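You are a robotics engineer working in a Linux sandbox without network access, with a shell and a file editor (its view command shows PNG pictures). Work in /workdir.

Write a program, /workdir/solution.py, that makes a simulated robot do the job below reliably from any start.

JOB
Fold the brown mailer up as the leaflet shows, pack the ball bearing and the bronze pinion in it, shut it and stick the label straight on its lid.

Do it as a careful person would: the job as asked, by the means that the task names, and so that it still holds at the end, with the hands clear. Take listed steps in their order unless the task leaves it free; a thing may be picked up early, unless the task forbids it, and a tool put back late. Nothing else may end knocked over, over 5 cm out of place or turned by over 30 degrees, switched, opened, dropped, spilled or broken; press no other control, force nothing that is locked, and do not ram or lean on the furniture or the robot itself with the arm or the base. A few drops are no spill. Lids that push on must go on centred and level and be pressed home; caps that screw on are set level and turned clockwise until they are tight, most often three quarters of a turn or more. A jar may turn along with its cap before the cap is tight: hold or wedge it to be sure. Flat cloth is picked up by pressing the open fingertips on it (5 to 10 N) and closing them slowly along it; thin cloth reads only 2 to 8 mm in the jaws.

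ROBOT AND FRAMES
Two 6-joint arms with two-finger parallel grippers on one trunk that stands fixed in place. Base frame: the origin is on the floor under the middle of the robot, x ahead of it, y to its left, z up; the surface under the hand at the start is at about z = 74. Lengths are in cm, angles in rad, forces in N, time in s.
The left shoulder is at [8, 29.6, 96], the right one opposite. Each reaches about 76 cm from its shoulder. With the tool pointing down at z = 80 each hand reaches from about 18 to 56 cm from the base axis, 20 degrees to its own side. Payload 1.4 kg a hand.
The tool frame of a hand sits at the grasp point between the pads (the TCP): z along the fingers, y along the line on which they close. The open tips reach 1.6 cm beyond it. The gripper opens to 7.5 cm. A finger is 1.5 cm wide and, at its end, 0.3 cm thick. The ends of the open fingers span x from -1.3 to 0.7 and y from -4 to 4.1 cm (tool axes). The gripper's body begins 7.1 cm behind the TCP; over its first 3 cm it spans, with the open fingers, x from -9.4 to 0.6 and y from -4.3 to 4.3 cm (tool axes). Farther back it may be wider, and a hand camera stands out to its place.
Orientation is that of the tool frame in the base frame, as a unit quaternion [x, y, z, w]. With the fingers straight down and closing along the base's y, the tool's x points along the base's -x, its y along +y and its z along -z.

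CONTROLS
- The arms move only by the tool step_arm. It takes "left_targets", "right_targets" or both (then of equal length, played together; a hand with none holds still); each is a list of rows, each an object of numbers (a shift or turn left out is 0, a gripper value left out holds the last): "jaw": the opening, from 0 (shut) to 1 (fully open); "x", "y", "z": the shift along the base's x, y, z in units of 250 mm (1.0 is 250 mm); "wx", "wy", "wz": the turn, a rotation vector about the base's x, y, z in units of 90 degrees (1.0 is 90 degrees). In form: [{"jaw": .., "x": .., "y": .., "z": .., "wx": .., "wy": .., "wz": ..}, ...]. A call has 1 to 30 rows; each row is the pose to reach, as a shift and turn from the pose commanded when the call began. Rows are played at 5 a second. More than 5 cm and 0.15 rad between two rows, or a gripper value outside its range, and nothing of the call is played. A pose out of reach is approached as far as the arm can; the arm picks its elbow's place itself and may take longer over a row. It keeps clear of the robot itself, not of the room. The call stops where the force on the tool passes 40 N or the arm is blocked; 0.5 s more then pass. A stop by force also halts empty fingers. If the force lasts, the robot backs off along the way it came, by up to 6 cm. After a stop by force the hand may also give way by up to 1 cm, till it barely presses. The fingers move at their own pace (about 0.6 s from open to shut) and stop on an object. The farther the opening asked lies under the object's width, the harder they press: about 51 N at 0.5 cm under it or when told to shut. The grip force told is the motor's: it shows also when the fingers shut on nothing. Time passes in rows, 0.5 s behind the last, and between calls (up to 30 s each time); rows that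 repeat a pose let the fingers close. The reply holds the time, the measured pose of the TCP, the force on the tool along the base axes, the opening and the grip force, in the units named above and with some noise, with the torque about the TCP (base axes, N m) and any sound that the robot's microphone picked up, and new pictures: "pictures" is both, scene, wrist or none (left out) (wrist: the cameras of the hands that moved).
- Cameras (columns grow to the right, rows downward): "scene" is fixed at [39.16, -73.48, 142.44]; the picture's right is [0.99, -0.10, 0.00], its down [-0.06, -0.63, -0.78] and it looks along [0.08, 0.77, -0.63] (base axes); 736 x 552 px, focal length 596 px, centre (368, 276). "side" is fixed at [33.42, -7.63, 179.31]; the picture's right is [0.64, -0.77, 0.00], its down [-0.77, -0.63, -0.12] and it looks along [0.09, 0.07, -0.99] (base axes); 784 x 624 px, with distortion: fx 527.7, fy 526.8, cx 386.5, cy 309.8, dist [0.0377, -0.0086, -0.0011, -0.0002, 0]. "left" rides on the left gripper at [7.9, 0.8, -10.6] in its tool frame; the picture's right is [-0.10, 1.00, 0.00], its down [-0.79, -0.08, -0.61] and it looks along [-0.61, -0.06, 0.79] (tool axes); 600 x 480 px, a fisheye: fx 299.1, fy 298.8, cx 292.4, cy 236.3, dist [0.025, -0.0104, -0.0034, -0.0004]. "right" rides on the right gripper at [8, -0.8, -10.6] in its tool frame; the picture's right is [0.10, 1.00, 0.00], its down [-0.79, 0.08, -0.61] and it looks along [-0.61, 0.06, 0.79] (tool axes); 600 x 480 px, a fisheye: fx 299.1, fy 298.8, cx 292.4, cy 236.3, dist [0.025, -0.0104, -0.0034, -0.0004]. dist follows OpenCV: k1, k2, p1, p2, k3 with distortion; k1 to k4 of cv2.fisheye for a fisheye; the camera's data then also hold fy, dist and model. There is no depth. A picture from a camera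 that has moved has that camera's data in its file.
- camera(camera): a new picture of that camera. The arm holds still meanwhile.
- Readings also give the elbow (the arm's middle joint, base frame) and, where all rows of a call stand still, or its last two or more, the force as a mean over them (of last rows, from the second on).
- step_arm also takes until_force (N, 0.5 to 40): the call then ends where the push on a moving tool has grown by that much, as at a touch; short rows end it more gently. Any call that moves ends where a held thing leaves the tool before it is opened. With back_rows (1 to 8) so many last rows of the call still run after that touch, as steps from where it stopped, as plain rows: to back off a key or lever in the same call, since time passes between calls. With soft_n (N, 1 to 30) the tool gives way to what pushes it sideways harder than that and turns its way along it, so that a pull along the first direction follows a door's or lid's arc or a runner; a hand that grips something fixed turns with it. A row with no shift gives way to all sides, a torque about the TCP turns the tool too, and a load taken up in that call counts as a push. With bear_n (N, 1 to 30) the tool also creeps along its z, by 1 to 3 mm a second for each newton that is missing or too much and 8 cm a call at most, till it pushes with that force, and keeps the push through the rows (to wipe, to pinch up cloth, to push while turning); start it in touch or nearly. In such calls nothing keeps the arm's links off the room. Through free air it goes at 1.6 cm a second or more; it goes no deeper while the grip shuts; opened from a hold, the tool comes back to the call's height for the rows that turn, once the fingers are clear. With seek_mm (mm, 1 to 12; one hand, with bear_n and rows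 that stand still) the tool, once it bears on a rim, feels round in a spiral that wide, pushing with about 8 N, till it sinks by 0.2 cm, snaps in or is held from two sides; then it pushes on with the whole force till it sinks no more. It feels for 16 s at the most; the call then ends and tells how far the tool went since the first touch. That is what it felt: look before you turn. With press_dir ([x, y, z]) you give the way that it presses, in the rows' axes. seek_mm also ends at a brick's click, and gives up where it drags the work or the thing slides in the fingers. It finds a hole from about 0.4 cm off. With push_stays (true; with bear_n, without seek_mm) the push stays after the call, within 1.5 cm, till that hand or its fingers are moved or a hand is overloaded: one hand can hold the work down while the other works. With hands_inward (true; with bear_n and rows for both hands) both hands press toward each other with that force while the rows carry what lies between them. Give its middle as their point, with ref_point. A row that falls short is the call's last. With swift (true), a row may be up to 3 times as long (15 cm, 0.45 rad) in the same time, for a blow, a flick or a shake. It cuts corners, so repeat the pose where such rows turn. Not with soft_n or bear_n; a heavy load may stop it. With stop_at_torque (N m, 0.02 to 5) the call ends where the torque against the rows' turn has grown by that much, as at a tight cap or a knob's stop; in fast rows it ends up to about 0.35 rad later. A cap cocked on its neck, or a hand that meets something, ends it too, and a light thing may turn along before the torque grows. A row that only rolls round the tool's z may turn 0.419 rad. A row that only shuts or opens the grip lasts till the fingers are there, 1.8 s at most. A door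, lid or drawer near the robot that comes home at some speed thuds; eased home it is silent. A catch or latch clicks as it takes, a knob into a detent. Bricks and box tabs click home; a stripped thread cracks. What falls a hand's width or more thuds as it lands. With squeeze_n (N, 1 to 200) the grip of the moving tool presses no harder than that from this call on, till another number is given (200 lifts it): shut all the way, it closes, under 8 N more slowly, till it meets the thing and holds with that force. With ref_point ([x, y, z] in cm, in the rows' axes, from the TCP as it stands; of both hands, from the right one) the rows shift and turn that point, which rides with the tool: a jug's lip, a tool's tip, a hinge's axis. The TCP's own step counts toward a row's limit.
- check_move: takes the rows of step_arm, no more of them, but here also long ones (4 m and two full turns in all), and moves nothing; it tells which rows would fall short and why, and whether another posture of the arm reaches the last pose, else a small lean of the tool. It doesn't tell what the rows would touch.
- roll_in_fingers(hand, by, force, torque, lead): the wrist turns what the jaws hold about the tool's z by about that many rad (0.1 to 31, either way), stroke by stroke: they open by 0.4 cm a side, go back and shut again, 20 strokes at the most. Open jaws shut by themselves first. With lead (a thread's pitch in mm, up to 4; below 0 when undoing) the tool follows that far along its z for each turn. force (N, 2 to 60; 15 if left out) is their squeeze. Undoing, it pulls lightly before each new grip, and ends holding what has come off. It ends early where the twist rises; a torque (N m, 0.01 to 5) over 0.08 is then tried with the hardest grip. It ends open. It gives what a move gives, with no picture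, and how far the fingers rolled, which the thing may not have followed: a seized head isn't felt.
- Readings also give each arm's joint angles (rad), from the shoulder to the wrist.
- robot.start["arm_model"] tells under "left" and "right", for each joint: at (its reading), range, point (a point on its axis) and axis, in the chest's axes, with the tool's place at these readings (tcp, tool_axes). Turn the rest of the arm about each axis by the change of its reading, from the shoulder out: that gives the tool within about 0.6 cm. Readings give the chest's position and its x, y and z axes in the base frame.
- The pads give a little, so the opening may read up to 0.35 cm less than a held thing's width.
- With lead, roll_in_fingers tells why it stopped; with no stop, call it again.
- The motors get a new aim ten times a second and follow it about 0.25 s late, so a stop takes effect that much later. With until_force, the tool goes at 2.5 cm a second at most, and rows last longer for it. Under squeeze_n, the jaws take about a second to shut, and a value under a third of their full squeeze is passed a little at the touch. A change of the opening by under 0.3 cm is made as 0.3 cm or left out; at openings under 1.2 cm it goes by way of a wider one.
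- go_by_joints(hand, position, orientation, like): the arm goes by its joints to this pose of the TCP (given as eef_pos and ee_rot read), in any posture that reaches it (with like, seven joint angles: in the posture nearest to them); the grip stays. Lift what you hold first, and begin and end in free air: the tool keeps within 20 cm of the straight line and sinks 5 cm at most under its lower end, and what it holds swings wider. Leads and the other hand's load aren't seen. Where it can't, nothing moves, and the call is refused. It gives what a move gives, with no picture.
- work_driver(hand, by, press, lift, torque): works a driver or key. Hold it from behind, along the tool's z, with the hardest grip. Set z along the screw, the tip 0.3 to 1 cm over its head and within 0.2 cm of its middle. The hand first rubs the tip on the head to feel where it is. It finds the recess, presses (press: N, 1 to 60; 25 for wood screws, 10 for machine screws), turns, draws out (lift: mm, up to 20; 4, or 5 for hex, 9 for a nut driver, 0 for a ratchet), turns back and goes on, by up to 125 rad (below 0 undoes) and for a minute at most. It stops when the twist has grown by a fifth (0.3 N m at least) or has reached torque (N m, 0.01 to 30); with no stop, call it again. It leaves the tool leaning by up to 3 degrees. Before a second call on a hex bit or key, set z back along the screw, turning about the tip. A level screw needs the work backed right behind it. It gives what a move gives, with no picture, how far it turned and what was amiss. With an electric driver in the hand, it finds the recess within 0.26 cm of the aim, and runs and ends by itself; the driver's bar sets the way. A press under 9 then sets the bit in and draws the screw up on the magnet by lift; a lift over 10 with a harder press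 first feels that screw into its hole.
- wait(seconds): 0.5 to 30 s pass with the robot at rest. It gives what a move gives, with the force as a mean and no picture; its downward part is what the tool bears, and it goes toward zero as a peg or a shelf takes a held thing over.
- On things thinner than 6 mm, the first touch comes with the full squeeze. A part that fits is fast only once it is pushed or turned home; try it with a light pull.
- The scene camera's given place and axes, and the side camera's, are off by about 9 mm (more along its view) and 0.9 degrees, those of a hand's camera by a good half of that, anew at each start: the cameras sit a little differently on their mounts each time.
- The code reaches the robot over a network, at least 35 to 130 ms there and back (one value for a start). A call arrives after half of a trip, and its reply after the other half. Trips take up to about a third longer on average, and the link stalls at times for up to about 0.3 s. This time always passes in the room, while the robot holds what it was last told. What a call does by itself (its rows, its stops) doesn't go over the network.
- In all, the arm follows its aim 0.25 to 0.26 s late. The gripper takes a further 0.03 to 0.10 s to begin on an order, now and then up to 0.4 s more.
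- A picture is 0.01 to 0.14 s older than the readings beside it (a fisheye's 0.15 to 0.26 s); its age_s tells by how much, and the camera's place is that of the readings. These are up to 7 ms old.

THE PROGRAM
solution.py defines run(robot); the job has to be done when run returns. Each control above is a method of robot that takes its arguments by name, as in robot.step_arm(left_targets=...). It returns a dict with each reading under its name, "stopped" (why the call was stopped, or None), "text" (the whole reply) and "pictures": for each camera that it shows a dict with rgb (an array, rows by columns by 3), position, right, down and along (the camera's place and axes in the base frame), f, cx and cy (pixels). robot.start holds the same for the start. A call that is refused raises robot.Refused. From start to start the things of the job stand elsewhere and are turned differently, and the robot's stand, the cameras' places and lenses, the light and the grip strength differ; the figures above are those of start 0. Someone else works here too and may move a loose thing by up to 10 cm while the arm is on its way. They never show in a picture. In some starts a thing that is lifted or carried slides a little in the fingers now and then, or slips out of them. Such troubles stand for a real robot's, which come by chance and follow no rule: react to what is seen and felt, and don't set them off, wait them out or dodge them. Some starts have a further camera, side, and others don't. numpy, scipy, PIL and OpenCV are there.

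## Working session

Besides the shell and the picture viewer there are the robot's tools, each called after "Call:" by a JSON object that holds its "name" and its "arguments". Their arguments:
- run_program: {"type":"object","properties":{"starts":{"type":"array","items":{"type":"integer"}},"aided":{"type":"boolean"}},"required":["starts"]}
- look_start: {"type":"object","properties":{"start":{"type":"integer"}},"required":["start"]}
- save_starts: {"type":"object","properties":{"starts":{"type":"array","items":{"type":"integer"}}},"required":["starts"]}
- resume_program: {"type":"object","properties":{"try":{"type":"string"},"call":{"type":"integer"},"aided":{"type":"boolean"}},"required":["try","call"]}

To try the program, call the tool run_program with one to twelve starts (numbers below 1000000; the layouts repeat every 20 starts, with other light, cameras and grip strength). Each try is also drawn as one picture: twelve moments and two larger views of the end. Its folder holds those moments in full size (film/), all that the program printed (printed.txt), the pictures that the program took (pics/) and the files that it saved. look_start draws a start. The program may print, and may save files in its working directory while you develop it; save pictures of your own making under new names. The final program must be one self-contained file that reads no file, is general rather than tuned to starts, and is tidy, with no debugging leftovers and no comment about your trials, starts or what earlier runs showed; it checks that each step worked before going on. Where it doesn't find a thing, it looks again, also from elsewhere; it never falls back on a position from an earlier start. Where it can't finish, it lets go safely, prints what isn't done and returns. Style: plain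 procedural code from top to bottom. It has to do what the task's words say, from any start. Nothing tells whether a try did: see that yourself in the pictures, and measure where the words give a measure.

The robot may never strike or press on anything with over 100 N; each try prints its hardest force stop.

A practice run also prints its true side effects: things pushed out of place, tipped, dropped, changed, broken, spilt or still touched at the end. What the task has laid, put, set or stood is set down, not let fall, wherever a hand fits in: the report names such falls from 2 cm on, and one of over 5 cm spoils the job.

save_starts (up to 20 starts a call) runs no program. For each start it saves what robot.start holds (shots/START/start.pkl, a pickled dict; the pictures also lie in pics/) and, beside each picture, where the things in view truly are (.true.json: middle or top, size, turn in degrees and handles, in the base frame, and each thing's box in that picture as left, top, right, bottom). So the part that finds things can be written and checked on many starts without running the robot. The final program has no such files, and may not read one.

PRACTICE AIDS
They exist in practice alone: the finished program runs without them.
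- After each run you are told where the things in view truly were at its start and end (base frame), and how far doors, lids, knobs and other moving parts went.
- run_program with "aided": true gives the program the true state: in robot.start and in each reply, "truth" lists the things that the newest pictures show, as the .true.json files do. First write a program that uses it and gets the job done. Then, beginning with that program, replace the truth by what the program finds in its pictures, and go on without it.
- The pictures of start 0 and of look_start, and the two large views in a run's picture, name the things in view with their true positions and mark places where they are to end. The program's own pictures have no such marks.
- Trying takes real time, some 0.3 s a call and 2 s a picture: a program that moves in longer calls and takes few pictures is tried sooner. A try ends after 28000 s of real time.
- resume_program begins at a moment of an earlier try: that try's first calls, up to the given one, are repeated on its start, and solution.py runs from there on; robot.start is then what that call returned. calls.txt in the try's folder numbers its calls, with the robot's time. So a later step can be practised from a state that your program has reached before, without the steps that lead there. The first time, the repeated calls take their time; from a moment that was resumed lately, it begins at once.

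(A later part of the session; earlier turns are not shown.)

```bash
cd /workdir; sed -n 1080,1497p solution.py
```

```text
def fold_left_wall():
    roll_wall(1)
    latch_wall(1)
    move(spot(1, WALL, WALL_GRIP, 0.3), spot(-1, EARS, EAR_GRIP, 0.3), hold=3)
    both(above_wall)
    locate()


def raise_right_wall():
    move(above_wall(1)[::-1])
    grip_wall(1)
    locate()
    raise_wall(-1, WALL, WALL_GRIP)


def fold_right_wall():
    """Rolls and latches the wall, then carries the box from the table's edge to where it is packed."""
    roll_wall(-1)
    latch_wall(-1)
    grip_wall(-1)
    lifted = WALL + [0, 0, 0.7]
    both(lambda k: spot(k, lifted, WALL_GRIP))
    STATE['box'] = PACKING_PLACE
    both(lambda k: [spot(k, lifted, WALL_GRIP), spot(k, WALL, WALL_GRIP, force=down(1))], step=1.5, hold=1)
    both(lambda k: spot(k, WALL, WALL_GRIP, 0.3), hold=2)
    both(lambda k: above_wall(k)[:1] + [aside(k)])
    locate()


# ---------------------------------------------------------------- packing and shutting

def slide_box(target):
    """Slides the box to a new pose, clamped between the two hands."""
    R = aimed(-40, 35, -40)

    def clamp(k, v, z=2.5, force=0):
        return spot(k, (0, v, z), R, force=(0, -force, 0))

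    both(lambda k: [clamp(k, 15, 12), clamp(k, 11.5), clamp(k, 9.6), clamp(k, 9.6, force=4)], step=2, hold=1)
    start, paths = STATE['box'], {1: [], -1: []}
    for part in np.linspace(0.1, 1, 10):
        STATE['box'] = start + (target - start) * part
        for k in HAND:
            paths[k].append(clamp(k, 9.6, force=4))
    both(paths.get, hold=1)
    both(lambda k: [clamp(k, 9.6), clamp(k, 11.5), clamp(k, 15, 12)], step=2)
    locate()


def centre_box():
    if np.any(np.abs(STATE['box'] - PACKING_PLACE) > [2, 3, 10]):
        slide_box(PACKING_PLACE)


def peering(v):
    return spot(1, (-5, v, 13), aimed(0, 5), 1)


def reaching(u):
    """The tilt at which the hand fits between the front wall and the open lid, to reach the floor at u."""
    return np.interp(u, [-1.6, 1.9], [23, 42])


def find_part(name):
    """Looks for a part in the box, on its board, and then round about; returns its centre or None."""
    around = (44, 34, 89), (40, 22, 89), (48, 38, 89), (36, 38, 89), (48, 26, 89)
    for point in [peering(0)] + [goal(1, tip, aimed(0, 5), 1) for tip in around] + [peering(10)]:
        move([peering(19)] * bool((point['tip'][1] > 20) != (tip_now(1)[0][1] > 20)) + [point], hold=1)
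        centre = see_part(name, look(1), point['tip'] + [4, 0, 0], 14)
        if centre is not None:
            break
    return centre


def drag_part(top, end):
    """The shut left fingers press on a fallen part's top and draw it to another place of the box frame."""
    def at(point, force=(0, 0, 0)):
        return spot(1, point, aimed(0, reaching(point[0])), force=force)

    end, clear = np.array([*end[:2], top[2]]), np.array([-1.5, 0, 10 - top[2]])
    force = 4 * (end - top) / np.linalg.norm(end - top) + down(6)
    move([dict(at(top), tip=in_box(top + clear))] + touch(1, top, aimed(0, reaching(top[0])), 6), hold=1)
    move([at(top, force), at(end, force)], step=0.5, hold=1)
    move([at(end), dict(at(end), tip=in_box(end + clear))])


def tip_over(name):
    """Looks for a fallen part that stands on its rim near the left wall, and tips it away from that wall."""
    views = []
    for v in (2, 10, 18):
        move(peering(v), hold=1)
        views.append(look(1))
    pose = see_standing(name, views, in_box((-1.5, 10, 0)))
    require(pose is not None, f'the {name} is not to be seen')
    top, axis = from_box([*pose[:2], TABLE + PARTS[name]['diameter']]), rz(pose[2] - STATE['box'][2])[:, 0]
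    drag_part(top, top + 3 * axis * np.copysign(1, axis[1] * (top[1] - 9)))


def holds(name):
    return abs(reading(1, 'width') - PARTS[name]['diameter']) < 0.6


def take_part(name, centre, tilt):
    """Looks at a part once more from close by and, if it still lies there, grips and lifts it."""
    from_shoulder = np.degrees(np.arctan2(centre[1] - 29.6, centre[0] - 8))
    R = aimed(from_shoulder - np.interp(centre[0], [30, 37], [40, 0]), tilt)
    move([goal(1, centre + [0, 0, 9], R, 1), goal(1, centre + [0, 0, 4], R, 1)], hold=1)
    seen = see_part(name, look(1), centre, 4)
    if seen is not None:
        grasp = seen - [0, 0, 0.4]
        move([goal(1, grasp + [0, 0, 3], R, 1), goal(1, grasp, R, 1)], step=1, hold=1)
        move(goal(1, grasp, R), hold=3, squeeze_n=200)
        move(goal(1, grasp + [0, 0, 2.5], R, 1 - holds(name), -down(PARTS[name]['weight'])))
    return holds(name)


def put_part(name, u, v):
    """Carries a part low over the table, lifts it over the wall and sets it on the box's floor."""
    R, force, jaw = aimed(0, reaching(u)), -down(PARTS[name]['weight']), (PARTS[name]['diameter'] + 0.6) / 7.5
    for point in ((u - 1.5, 19, 4.5), (u - 1.5, 17, 8.5), (u - 1, v, 8.5)):
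        move(spot(1, point, R, force=force))
        if reading(1, 'width') < 1:
            return
    move([spot(1, (u, v, 1.5), R, force=force), spot(1, (u, v, 0.7), R, force=down(2))], step=1, hold=1)
    move(spot(1, (u, v, 0.7), R, jaw), hold=3)
    move([spot(1, (u - 0.3, 0.8 * v, 4), R, jaw), spot(1, (u - 1.5, 0.8 * v, 9), R, jaw)], step=2)


def pack(name, u, v):
    """Goes on till the part is seen at its place in the box, wherever it falls on the way."""
    for tolerance in np.linspace(2, 4, 8):
        centre = find_part(name)
        locate()
        move(aside(-1))
        if centre is None:
            tip_over(name)
            continue
        top = from_box(centre) + [0, 0, PARTS[name]['height'] / 2]
        if np.linalg.norm(top[:2] - (u, v)) < tolerance:
            return
        if np.all(np.abs(top[:2]) < [5, 8]):
            drag_part(top, (u, v))
        elif np.all(np.abs(top[:2]) < [10, 14.5]):
            drag_part(top, (top[0], 17))
        elif take_part(name, centre, reaching(u)):
            put_part(name, u, v)
        move(goal(1, [*tip_now(1)[0][:2], TABLE + 11], tip_now(1)[1], 1))
    raise RuntimeError(f'the {name} does not get into the box')


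def by_wing(k, v, ahead, angle, **more):
    """A way point half way up the open lid, so far ahead of it, with the jaws set for a wing at this angle."""
    return spot(k, (6.11 - ahead, v, 12.4), aimed(angle - 90, 58 + angle / 11), **more)


def crease_wings():
    """Both hands pinch the lid's wings and turn them forward, the last stretch one after the other."""
    def pinch(k, angle, radius, jaw=0, twist=0):
        c, s = cs(angle)
        return by_wing(k, 8.23 + radius * c, radius * s, angle, jaw=jaw, torque=(0, 0, twist))

    centre_box()
    now = {k: STATE['folds'].get(f'{HAND[k]} wing', 0) for k in HAND}
    both(lambda k: [spot(k, (0, 20, 17), aimed(-45, 40), 0.5), pinch(k, now[k], 8, 0.5), pinch(k, now[k], 2, 0.5)])
    both(lambda k: pinch(k, now[k], 2), hold=4, squeeze_n=200)
    require(all(holds_card(k) for k in HAND), 'a wing is not in the jaws')
    both(lambda k: [pinch(k, max(angle, now[k]), 2, 0, min(angle, 15)) for angle in range(10, 51, 10)])
    for k in HAND:
        move([pinch(k, angle, 2, 0, 15) for angle in range(55, 116, 10)], hold=2)
        move([pinch(k, angle, 2) for angle in range(105, 54, -10)])
    both(lambda k: pinch(k, 55, 2, 0.3), hold=2)
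    both(lambda k: [pinch(k, 55, 7, 0.3), pinch(k, 0, 7)])
    STATE['folds']['lid'] = 0
    confirm({'left wing': 51, 'right wing': 51})


def fold_wings():
    """A finger of each hand sweeps a wing round, and then the jaws squeeze it flat on the lid."""
    def sweep(k, angle, effort=1):
        c, s = cs(angle)
        r, behind = blend(angle, [95, 150], [(3.7, 1.2), (2.6, 0.6)])
        ahead = r * s - 0.3 * c
        force = np.array([-max(c, 0), -s, 0]) * effort * np.interp(angle, [50, 75], [0, 11]) / r
        return by_wing(k, 8.23 + r * c + 0.3 * s, ahead, 0, jaw=max(0, ahead + behind) / 7.5, finger=-1, force=force)

    centre_box()
    both(lambda k: [by_wing(k, 15.2, 0, 0)] + [sweep(k, angle) for angle in range(0, 91, 10)], hold=1)
    both(lambda k: [sweep(k, angle) for angle in range(100, 141, 10)], hold=1)
    both(lambda k: [sweep(k, 155, 0.5), by_wing(k, 5.63, 0.3, 0)], hold=4)
    flat = all(0.3 < reading(k, 'width') < 0.9 for k in HAND)
    both(lambda k: [sweep(k, angle, 0) for angle in range(150, 69, -20)], hold=1)
    both(lambda k: [by_wing(k, 15, 3, 0, jaw=0.55, finger=-1), spot(k, (2, 20, 18), aimed(-45, 40))])
    require(flat, 'the jaws did not get both wings flat on the lid')
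    confirm({'left wing': 95, 'right wing': 95})


def on_tuck(opening, bend, radius, v, outside):
    """A point by the tuck flap, with the lid open and the flap bent by these angles."""
    (lid_c, lid_s), (c, s) = cs(opening), cs(opening - bend)
    return np.array([5.9 - 11.44 * lid_c - radius * c + outside * s, v, 6.2 + 11.44 * lid_s + radius * s + outside * c])


def fold_tuck():
    """The right hand bends the tuck flap while it leans the lid back; the left holds the box down."""
    def pinch(opening, bend, jaw=0, effort=0, radius=2):
        c, s = cs(opening)
        return spot(-1, on_tuck(opening, bend, radius, 0, 0), astride(opening - bend, 36), jaw, 0,
                    3.2 * effort * np.array([s, 0, c]), (0, -20 * effort, 0))

    def holder(point, force=0):
        return spot(1, point, astride(65, 52), force=down(force))

    centre_box()
    move([spot(-1, (2, 16, 24), astride(80, 45), 0.5), spot(-1, on_tuck(91, 0, 4, 11, 0), astride(91, 50), 0.5),
          spot(-1, on_tuck(91, 0, 2.5, 4, 0), astride(91, 45), 0.5), pinch(91, 0, 0.5)],
         [holder((-3, 14, 12)), holder((-2.5, 7.3, 8)), holder((-2.5, 7.3, 5.9))])
    move(pinch(91, 0), holder((-2.5, 7.3, 5.9), 15), hold=5)
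    require(holds_card(-1), 'the tuck flap is not in the jaws')
    move([pinch(91 + 59 * part, 142 * part, 0, min(1, 8 * part)) for part in np.linspace(0.05, 1, 20)], hold=2)
    move([pinch(150 - 65 * part, 142 - 67 * part, 0, 1 - 1.3 * part) for part in np.linspace(0.1, 1, 10)], hold=1)
    move(pinch(88, 74, 0.35), hold=2)
    move([pinch(88, 74, 0.35, 0, 7), spot(-1, (-4, 16, 20), astride(50, 45))],
         [holder((-2.5, 7.3, 5.9)), holder((-3, 12, 10))])
    STATE['folds']['lid'] = -8
    confirm({'tuck': 73})


def close_lid():
    """The left jaws straddle the lid's corner, keep the flap bent, guide it in and press the lid home.

    The right fingers lie behind the box, which the flap's spring would otherwise push away.
    """
    def straddle(opening, bend, gap=0, force=(0, 0, 0)):
        pitch = min(opening, 88) + 22
        across, normal = (np.array([s, 0, c]) for c, s in (cs(pitch), cs(opening)))
        point = on_tuck(opening, bend, 3.7, 3, 0.14)
        width = (0.14 + gap - (point - on_tuck(opening, 0, 0, 3, 0)) @ normal) / (across @ normal)
        return spot(1, point + across * width / 2, astride(pitch, np.interp(pitch, [60, 110], [35, 58])),
                    min(1, width / 7.5), 0, force)

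    def bending(bend):
        opening = np.interp(bend, [74, 92, 124], np.minimum(rest, [105, 86, 78]))
        c, s = cs(opening - bend)
        force = np.interp(bend, [72, 142], [0, 19]) * np.interp(bend, [100, 124], [1, 0.3]) / 3.7
        return straddle(opening, bend, np.interp(bend, [80, 124], [2, 0]), -force * np.array([s, 0, c]))

    def lowering(opening):
        c, s = cs(opening)
        return straddle(opening, 124, 0, np.interp(opening, [40, 80], [0.5, 2]) * np.array([c, 0, -s])
                        - np.interp(opening, [70, 88], [1.75, 0]) * np.array([s, 0, c]))

    def pressing(opening, force, width=6.5, pitch=88):
        return spot(1, on_tuck(opening, 0, -3.4, 3, 0.14), astride(pitch, 35), width / 7.5, 1, down(force))

    centre_box()
    rest = np.clip(180 - STATE['angles']['back'] - STATE['angles']['lid'], 35, 105)
    behind = [spot(-1, point, aimed(-92, lean, -90))
              for point, lean in (((2, 18, 16), 35), ((9, 10, 11), 55), ((8.5, 1.5, 3.3), 60), ((6.7, 1.5, 3.3), 60))]
    move(behind, step=2, hold=1)
    move([spot(1, (-2, 16, 21), astride(90, 55), 0.7), straddle(rest, 45, 2.5), straddle(rest, 60, 2.2)])
    move([bending(bend) for bend in range(70, 125, 6)], hold=2)
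    move([lowering(opening) for opening in range(76, 17, -4) if opening < rest], hold=1)
    move([pressing(19, 3, 3.6, 55), pressing(17, 3, 4, 65), pressing(15, 3, 4.8, 75), pressing(13, 3, 6.5, 86)], hold=1)
    move([pressing(opening, 4) for opening in (10, 7, 4, 0)], hold=1)
    move(pressing(0, 10), hold=2)
    move([pressing(5, 0), pressing(20, 0)])
    move([spot(1, point, astride(85, 35), 0.9) for point in ((-4, 8, 16), (-4, 16, 18))], behind[::-1] + [aside(-1)])
    confirm({'lid': 91})
    STATE['folds']['tuck'] = 88


# ---------------------------------------------------------------- labelling

LID = 6.2
LABEL_PLACE = np.array([-0.3, -2.1, LID])


def over_feeder():
    """Looks for the label from above its feeder, and then from round about."""
    for point in ((45, -30, 92), (44, -24, 93), (42, -37, 93), (38, -30, 95)):
        move(goal(-1, point, aimed(0, 5), 1), hold=1)
        found = see_label(look(-1), (point[0] + 2, point[1], 0), FEEDER, 12)
        if found:
            return found
    raise RuntimeError('the label is not to be seen')


def carrying(ahead, up, jaw=0, pitch=28):
    """A way point that brings the label in the right jaws so far from its place on the lid."""
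    azimuth = STATE['box'][2] - STATE['held'][2]
    tip = in_box(LABEL_PLACE + [ahead, 0, up]) - rz(azimuth) @ [*STATE['held'][:2], 0]
    return goal(-1, tip, aimed(azimuth, 90 - pitch, STATE['roll']), jaw)


def lookout():
    return spot(1, (4, 3, 16), aimed(-75, 15), 1)


def peel_label():
    """Pinches the label's free end, draws it up off the feeder and sees over the lid how it sits in the jaws.

    Where the feeder calls for the wrist to be rolled over, the box is first turned to suit that.
    """
    def at(ahead, up, jaw=0):
        return goal(-1, centre + rz(heading) @ [ahead, 0, up], aimed(heading, 47, STATE['roll']), jaw)

    move(spot(-1, (-3, 22, 17), WALL_GRIP, 1))
    centre, heading = over_feeder()
    STATE.update(roll=90 if heading > 3 else -90, held=LABEL_HELD)
    if STATE['roll'] > 0:
        move(spot(-1, (-3, 22, 17), WALL_GRIP))
        slide_box(PACKING_PLACE + [2.5, -2.5, 22])
        move(spot(-1, (-3, 22, 17), WALL_GRIP, 1))
        centre, heading = over_feeder()
    move([at(-4, 9, 0.3), at(-5, 3, 0.3)], hold=1)
    found = see_label(look(-1), (*centre[:2], heading), FEEDER, 2)
    require(found, 'the label is no longer where it was seen')
    centre, heading = found
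    move([at(-4.8, 0, 0.3), at(-2.6, 0, 0.3)], step=1, hold=1)
    move(at(-2.6, 0), hold=4)
    move([at(-2.4, 1.5), at(-1.8, 3)], step=0.5, hold=1)
    move([at(-0.5, 5), at(0, 9)], step=0.7, hold=1)
    move([carrying(0.6, 10), carrying(0.4, 5.5)], lookout(), hold=1)
    azimuth = STATE['box'][2]
    locate()
    STATE['held'] = label_in_hand(azimuth, 28)
    require(STATE['held'] is not None, 'the label is not in the jaws')


def stick_label():
    """Lays the label's far end on the lid, holds it with the left fingertips, lets go and presses it on."""
    def dab(ahead, left=0, up=0.2, force=0):
        return spot(1, LABEL_PLACE + [ahead, left, up], astride(95, 55), force=down(force))

    move([carrying(0.8, 4.5), carrying(0.8, 3.2), carrying(0.3, 2), carrying(0, 0.7)], step=0.6, hold=1)
    move([spot(1, point, astride(95, 55)) for point in ((5, 8, 15), (4, 4, 10))] + [dab(2.8, 0, 1.4), dab(2.8, force=6)],
         hold=2)
    move(carrying(0, 0.7, 0.15), hold=3)
    move([carrying(-1.4, 0.8, 0.15), carrying(-3.9, 1, 0.15), carrying(-4.4, 4, 0.15, 32)], step=0.6)
    move(dab(2.8, 0, 1.4), goal(-1, in_box((-6, -20, 17)), aimed(STATE['box'][2], 40, STATE['roll']), 0.3))
    for left in (0, 1.9, -1.9):
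        for ahead in (2.9, 1, -1, -2.9):
            move([dab(ahead, left, 1.4), dab(ahead, left, force=6), dab(ahead, left, force=6), dab(ahead, left, 1.4)])
    move([spot(1, (0, 6, 13), astride(95, 55)), lookout()], hold=1)
    locate()
    found = see_label(STATE['views'][-2], (*in_box(LABEL_PLACE)[:2], STATE['box'][2]), TABLE + LID, 3)
    move(parked(1))
    require(found and abs(found[1] - STATE['box'][2]) < 6, 'the label does not lie straight on the lid')


# ---------------------------------------------------------------- the job

WORKPLACE = np.array([40, 2, 0.0])
PACKING_PLACE = np.array([41, 3.5, 0.0])
# What each step does, how often it is tried, and its function with its arguments.
STEPS = [
    ('find the mailer', 3, survey),
    ('crease the back wall', 3, crease_back),
    ('fold the front wall', 3, fold_front),
    ('fold the back wall', 3, fold_back),
    ('fold the left ears', 3, fold_ears, 1),
    ('fold the right ears', 3, fold_ears, -1),
    ('raise the left wall', 4, raise_left_wall),
    ('fold the left wall', 1, fold_left_wall),
    ('raise the right wall', 3, raise_right_wall),
    ('fold the right wall', 1, fold_right_wall),
    ('pack the ball bearing', 2, pack, 'ball bearing', 1.9, 2.3),
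    ('pack the bronze pinion', 2, pack, 'bronze pinion', -1.6, -2.3),
    ('crease the wings', 3, crease_wings),
    ('fold the wings', 3, fold_wings),
    ('fold the tuck flap', 3, fold_tuck),
    ('shut the lid', 3, close_lid),
    ('peel the label', 3, peel_label),
    ('stick the label on', 1, stick_label)]


def let_go():
    """Each hand sets down what it carries, opens a little, draws back along its fingers and parks."""
    for k in HAND:
        tip, R = tip_now(k)
        if reading(k, 'width') > 3 and reading(k, 'grip_force') > 10:
            move(goal(k, [*tip[:2], TABLE + 0.4], R), step=1, until_force=10)
            tip, R = tip_now(k)
        jaw = min(1, reading(k, 'width') / 7.5 + 0.15)
        move(goal(k, tip, R, jaw), hold=3, squeeze_n=200)
        clear = tip - 5 * R[:, 2] + [0, 0, 2]
        move([goal(k, point, R, jaw) for point in (clear, [*clear[:2], max(clear[2], TABLE + 13)])] + [parked(k)])


def attempt(step, *arguments):
    """Runs a step; returns what went wrong, or None."""
    try:
        step(*arguments)
    except (RuntimeError, ValueError, STATE['robot'].Refused) as trouble:
        return str(trouble)
    return None


def prepare(robot):
    STATE.update(robot=robot, reply=robot.start, sounds='')
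    for k in HAND:
        load_arm(robot.start, k)


def run(robot):
    prepare(robot)
    for index, (name, tries, *step) in enumerate(STEPS):
        for _ in range(tries):
            trouble = attempt(*step)
            if not trouble:
                break
            print(f'Could not {name}: {trouble}.')
            attempt(let_go)
            if index:
                attempt(locate)
        else:
            print('Not done:', ', '.join(left[0] for left in STEPS[index:]))
            return
```

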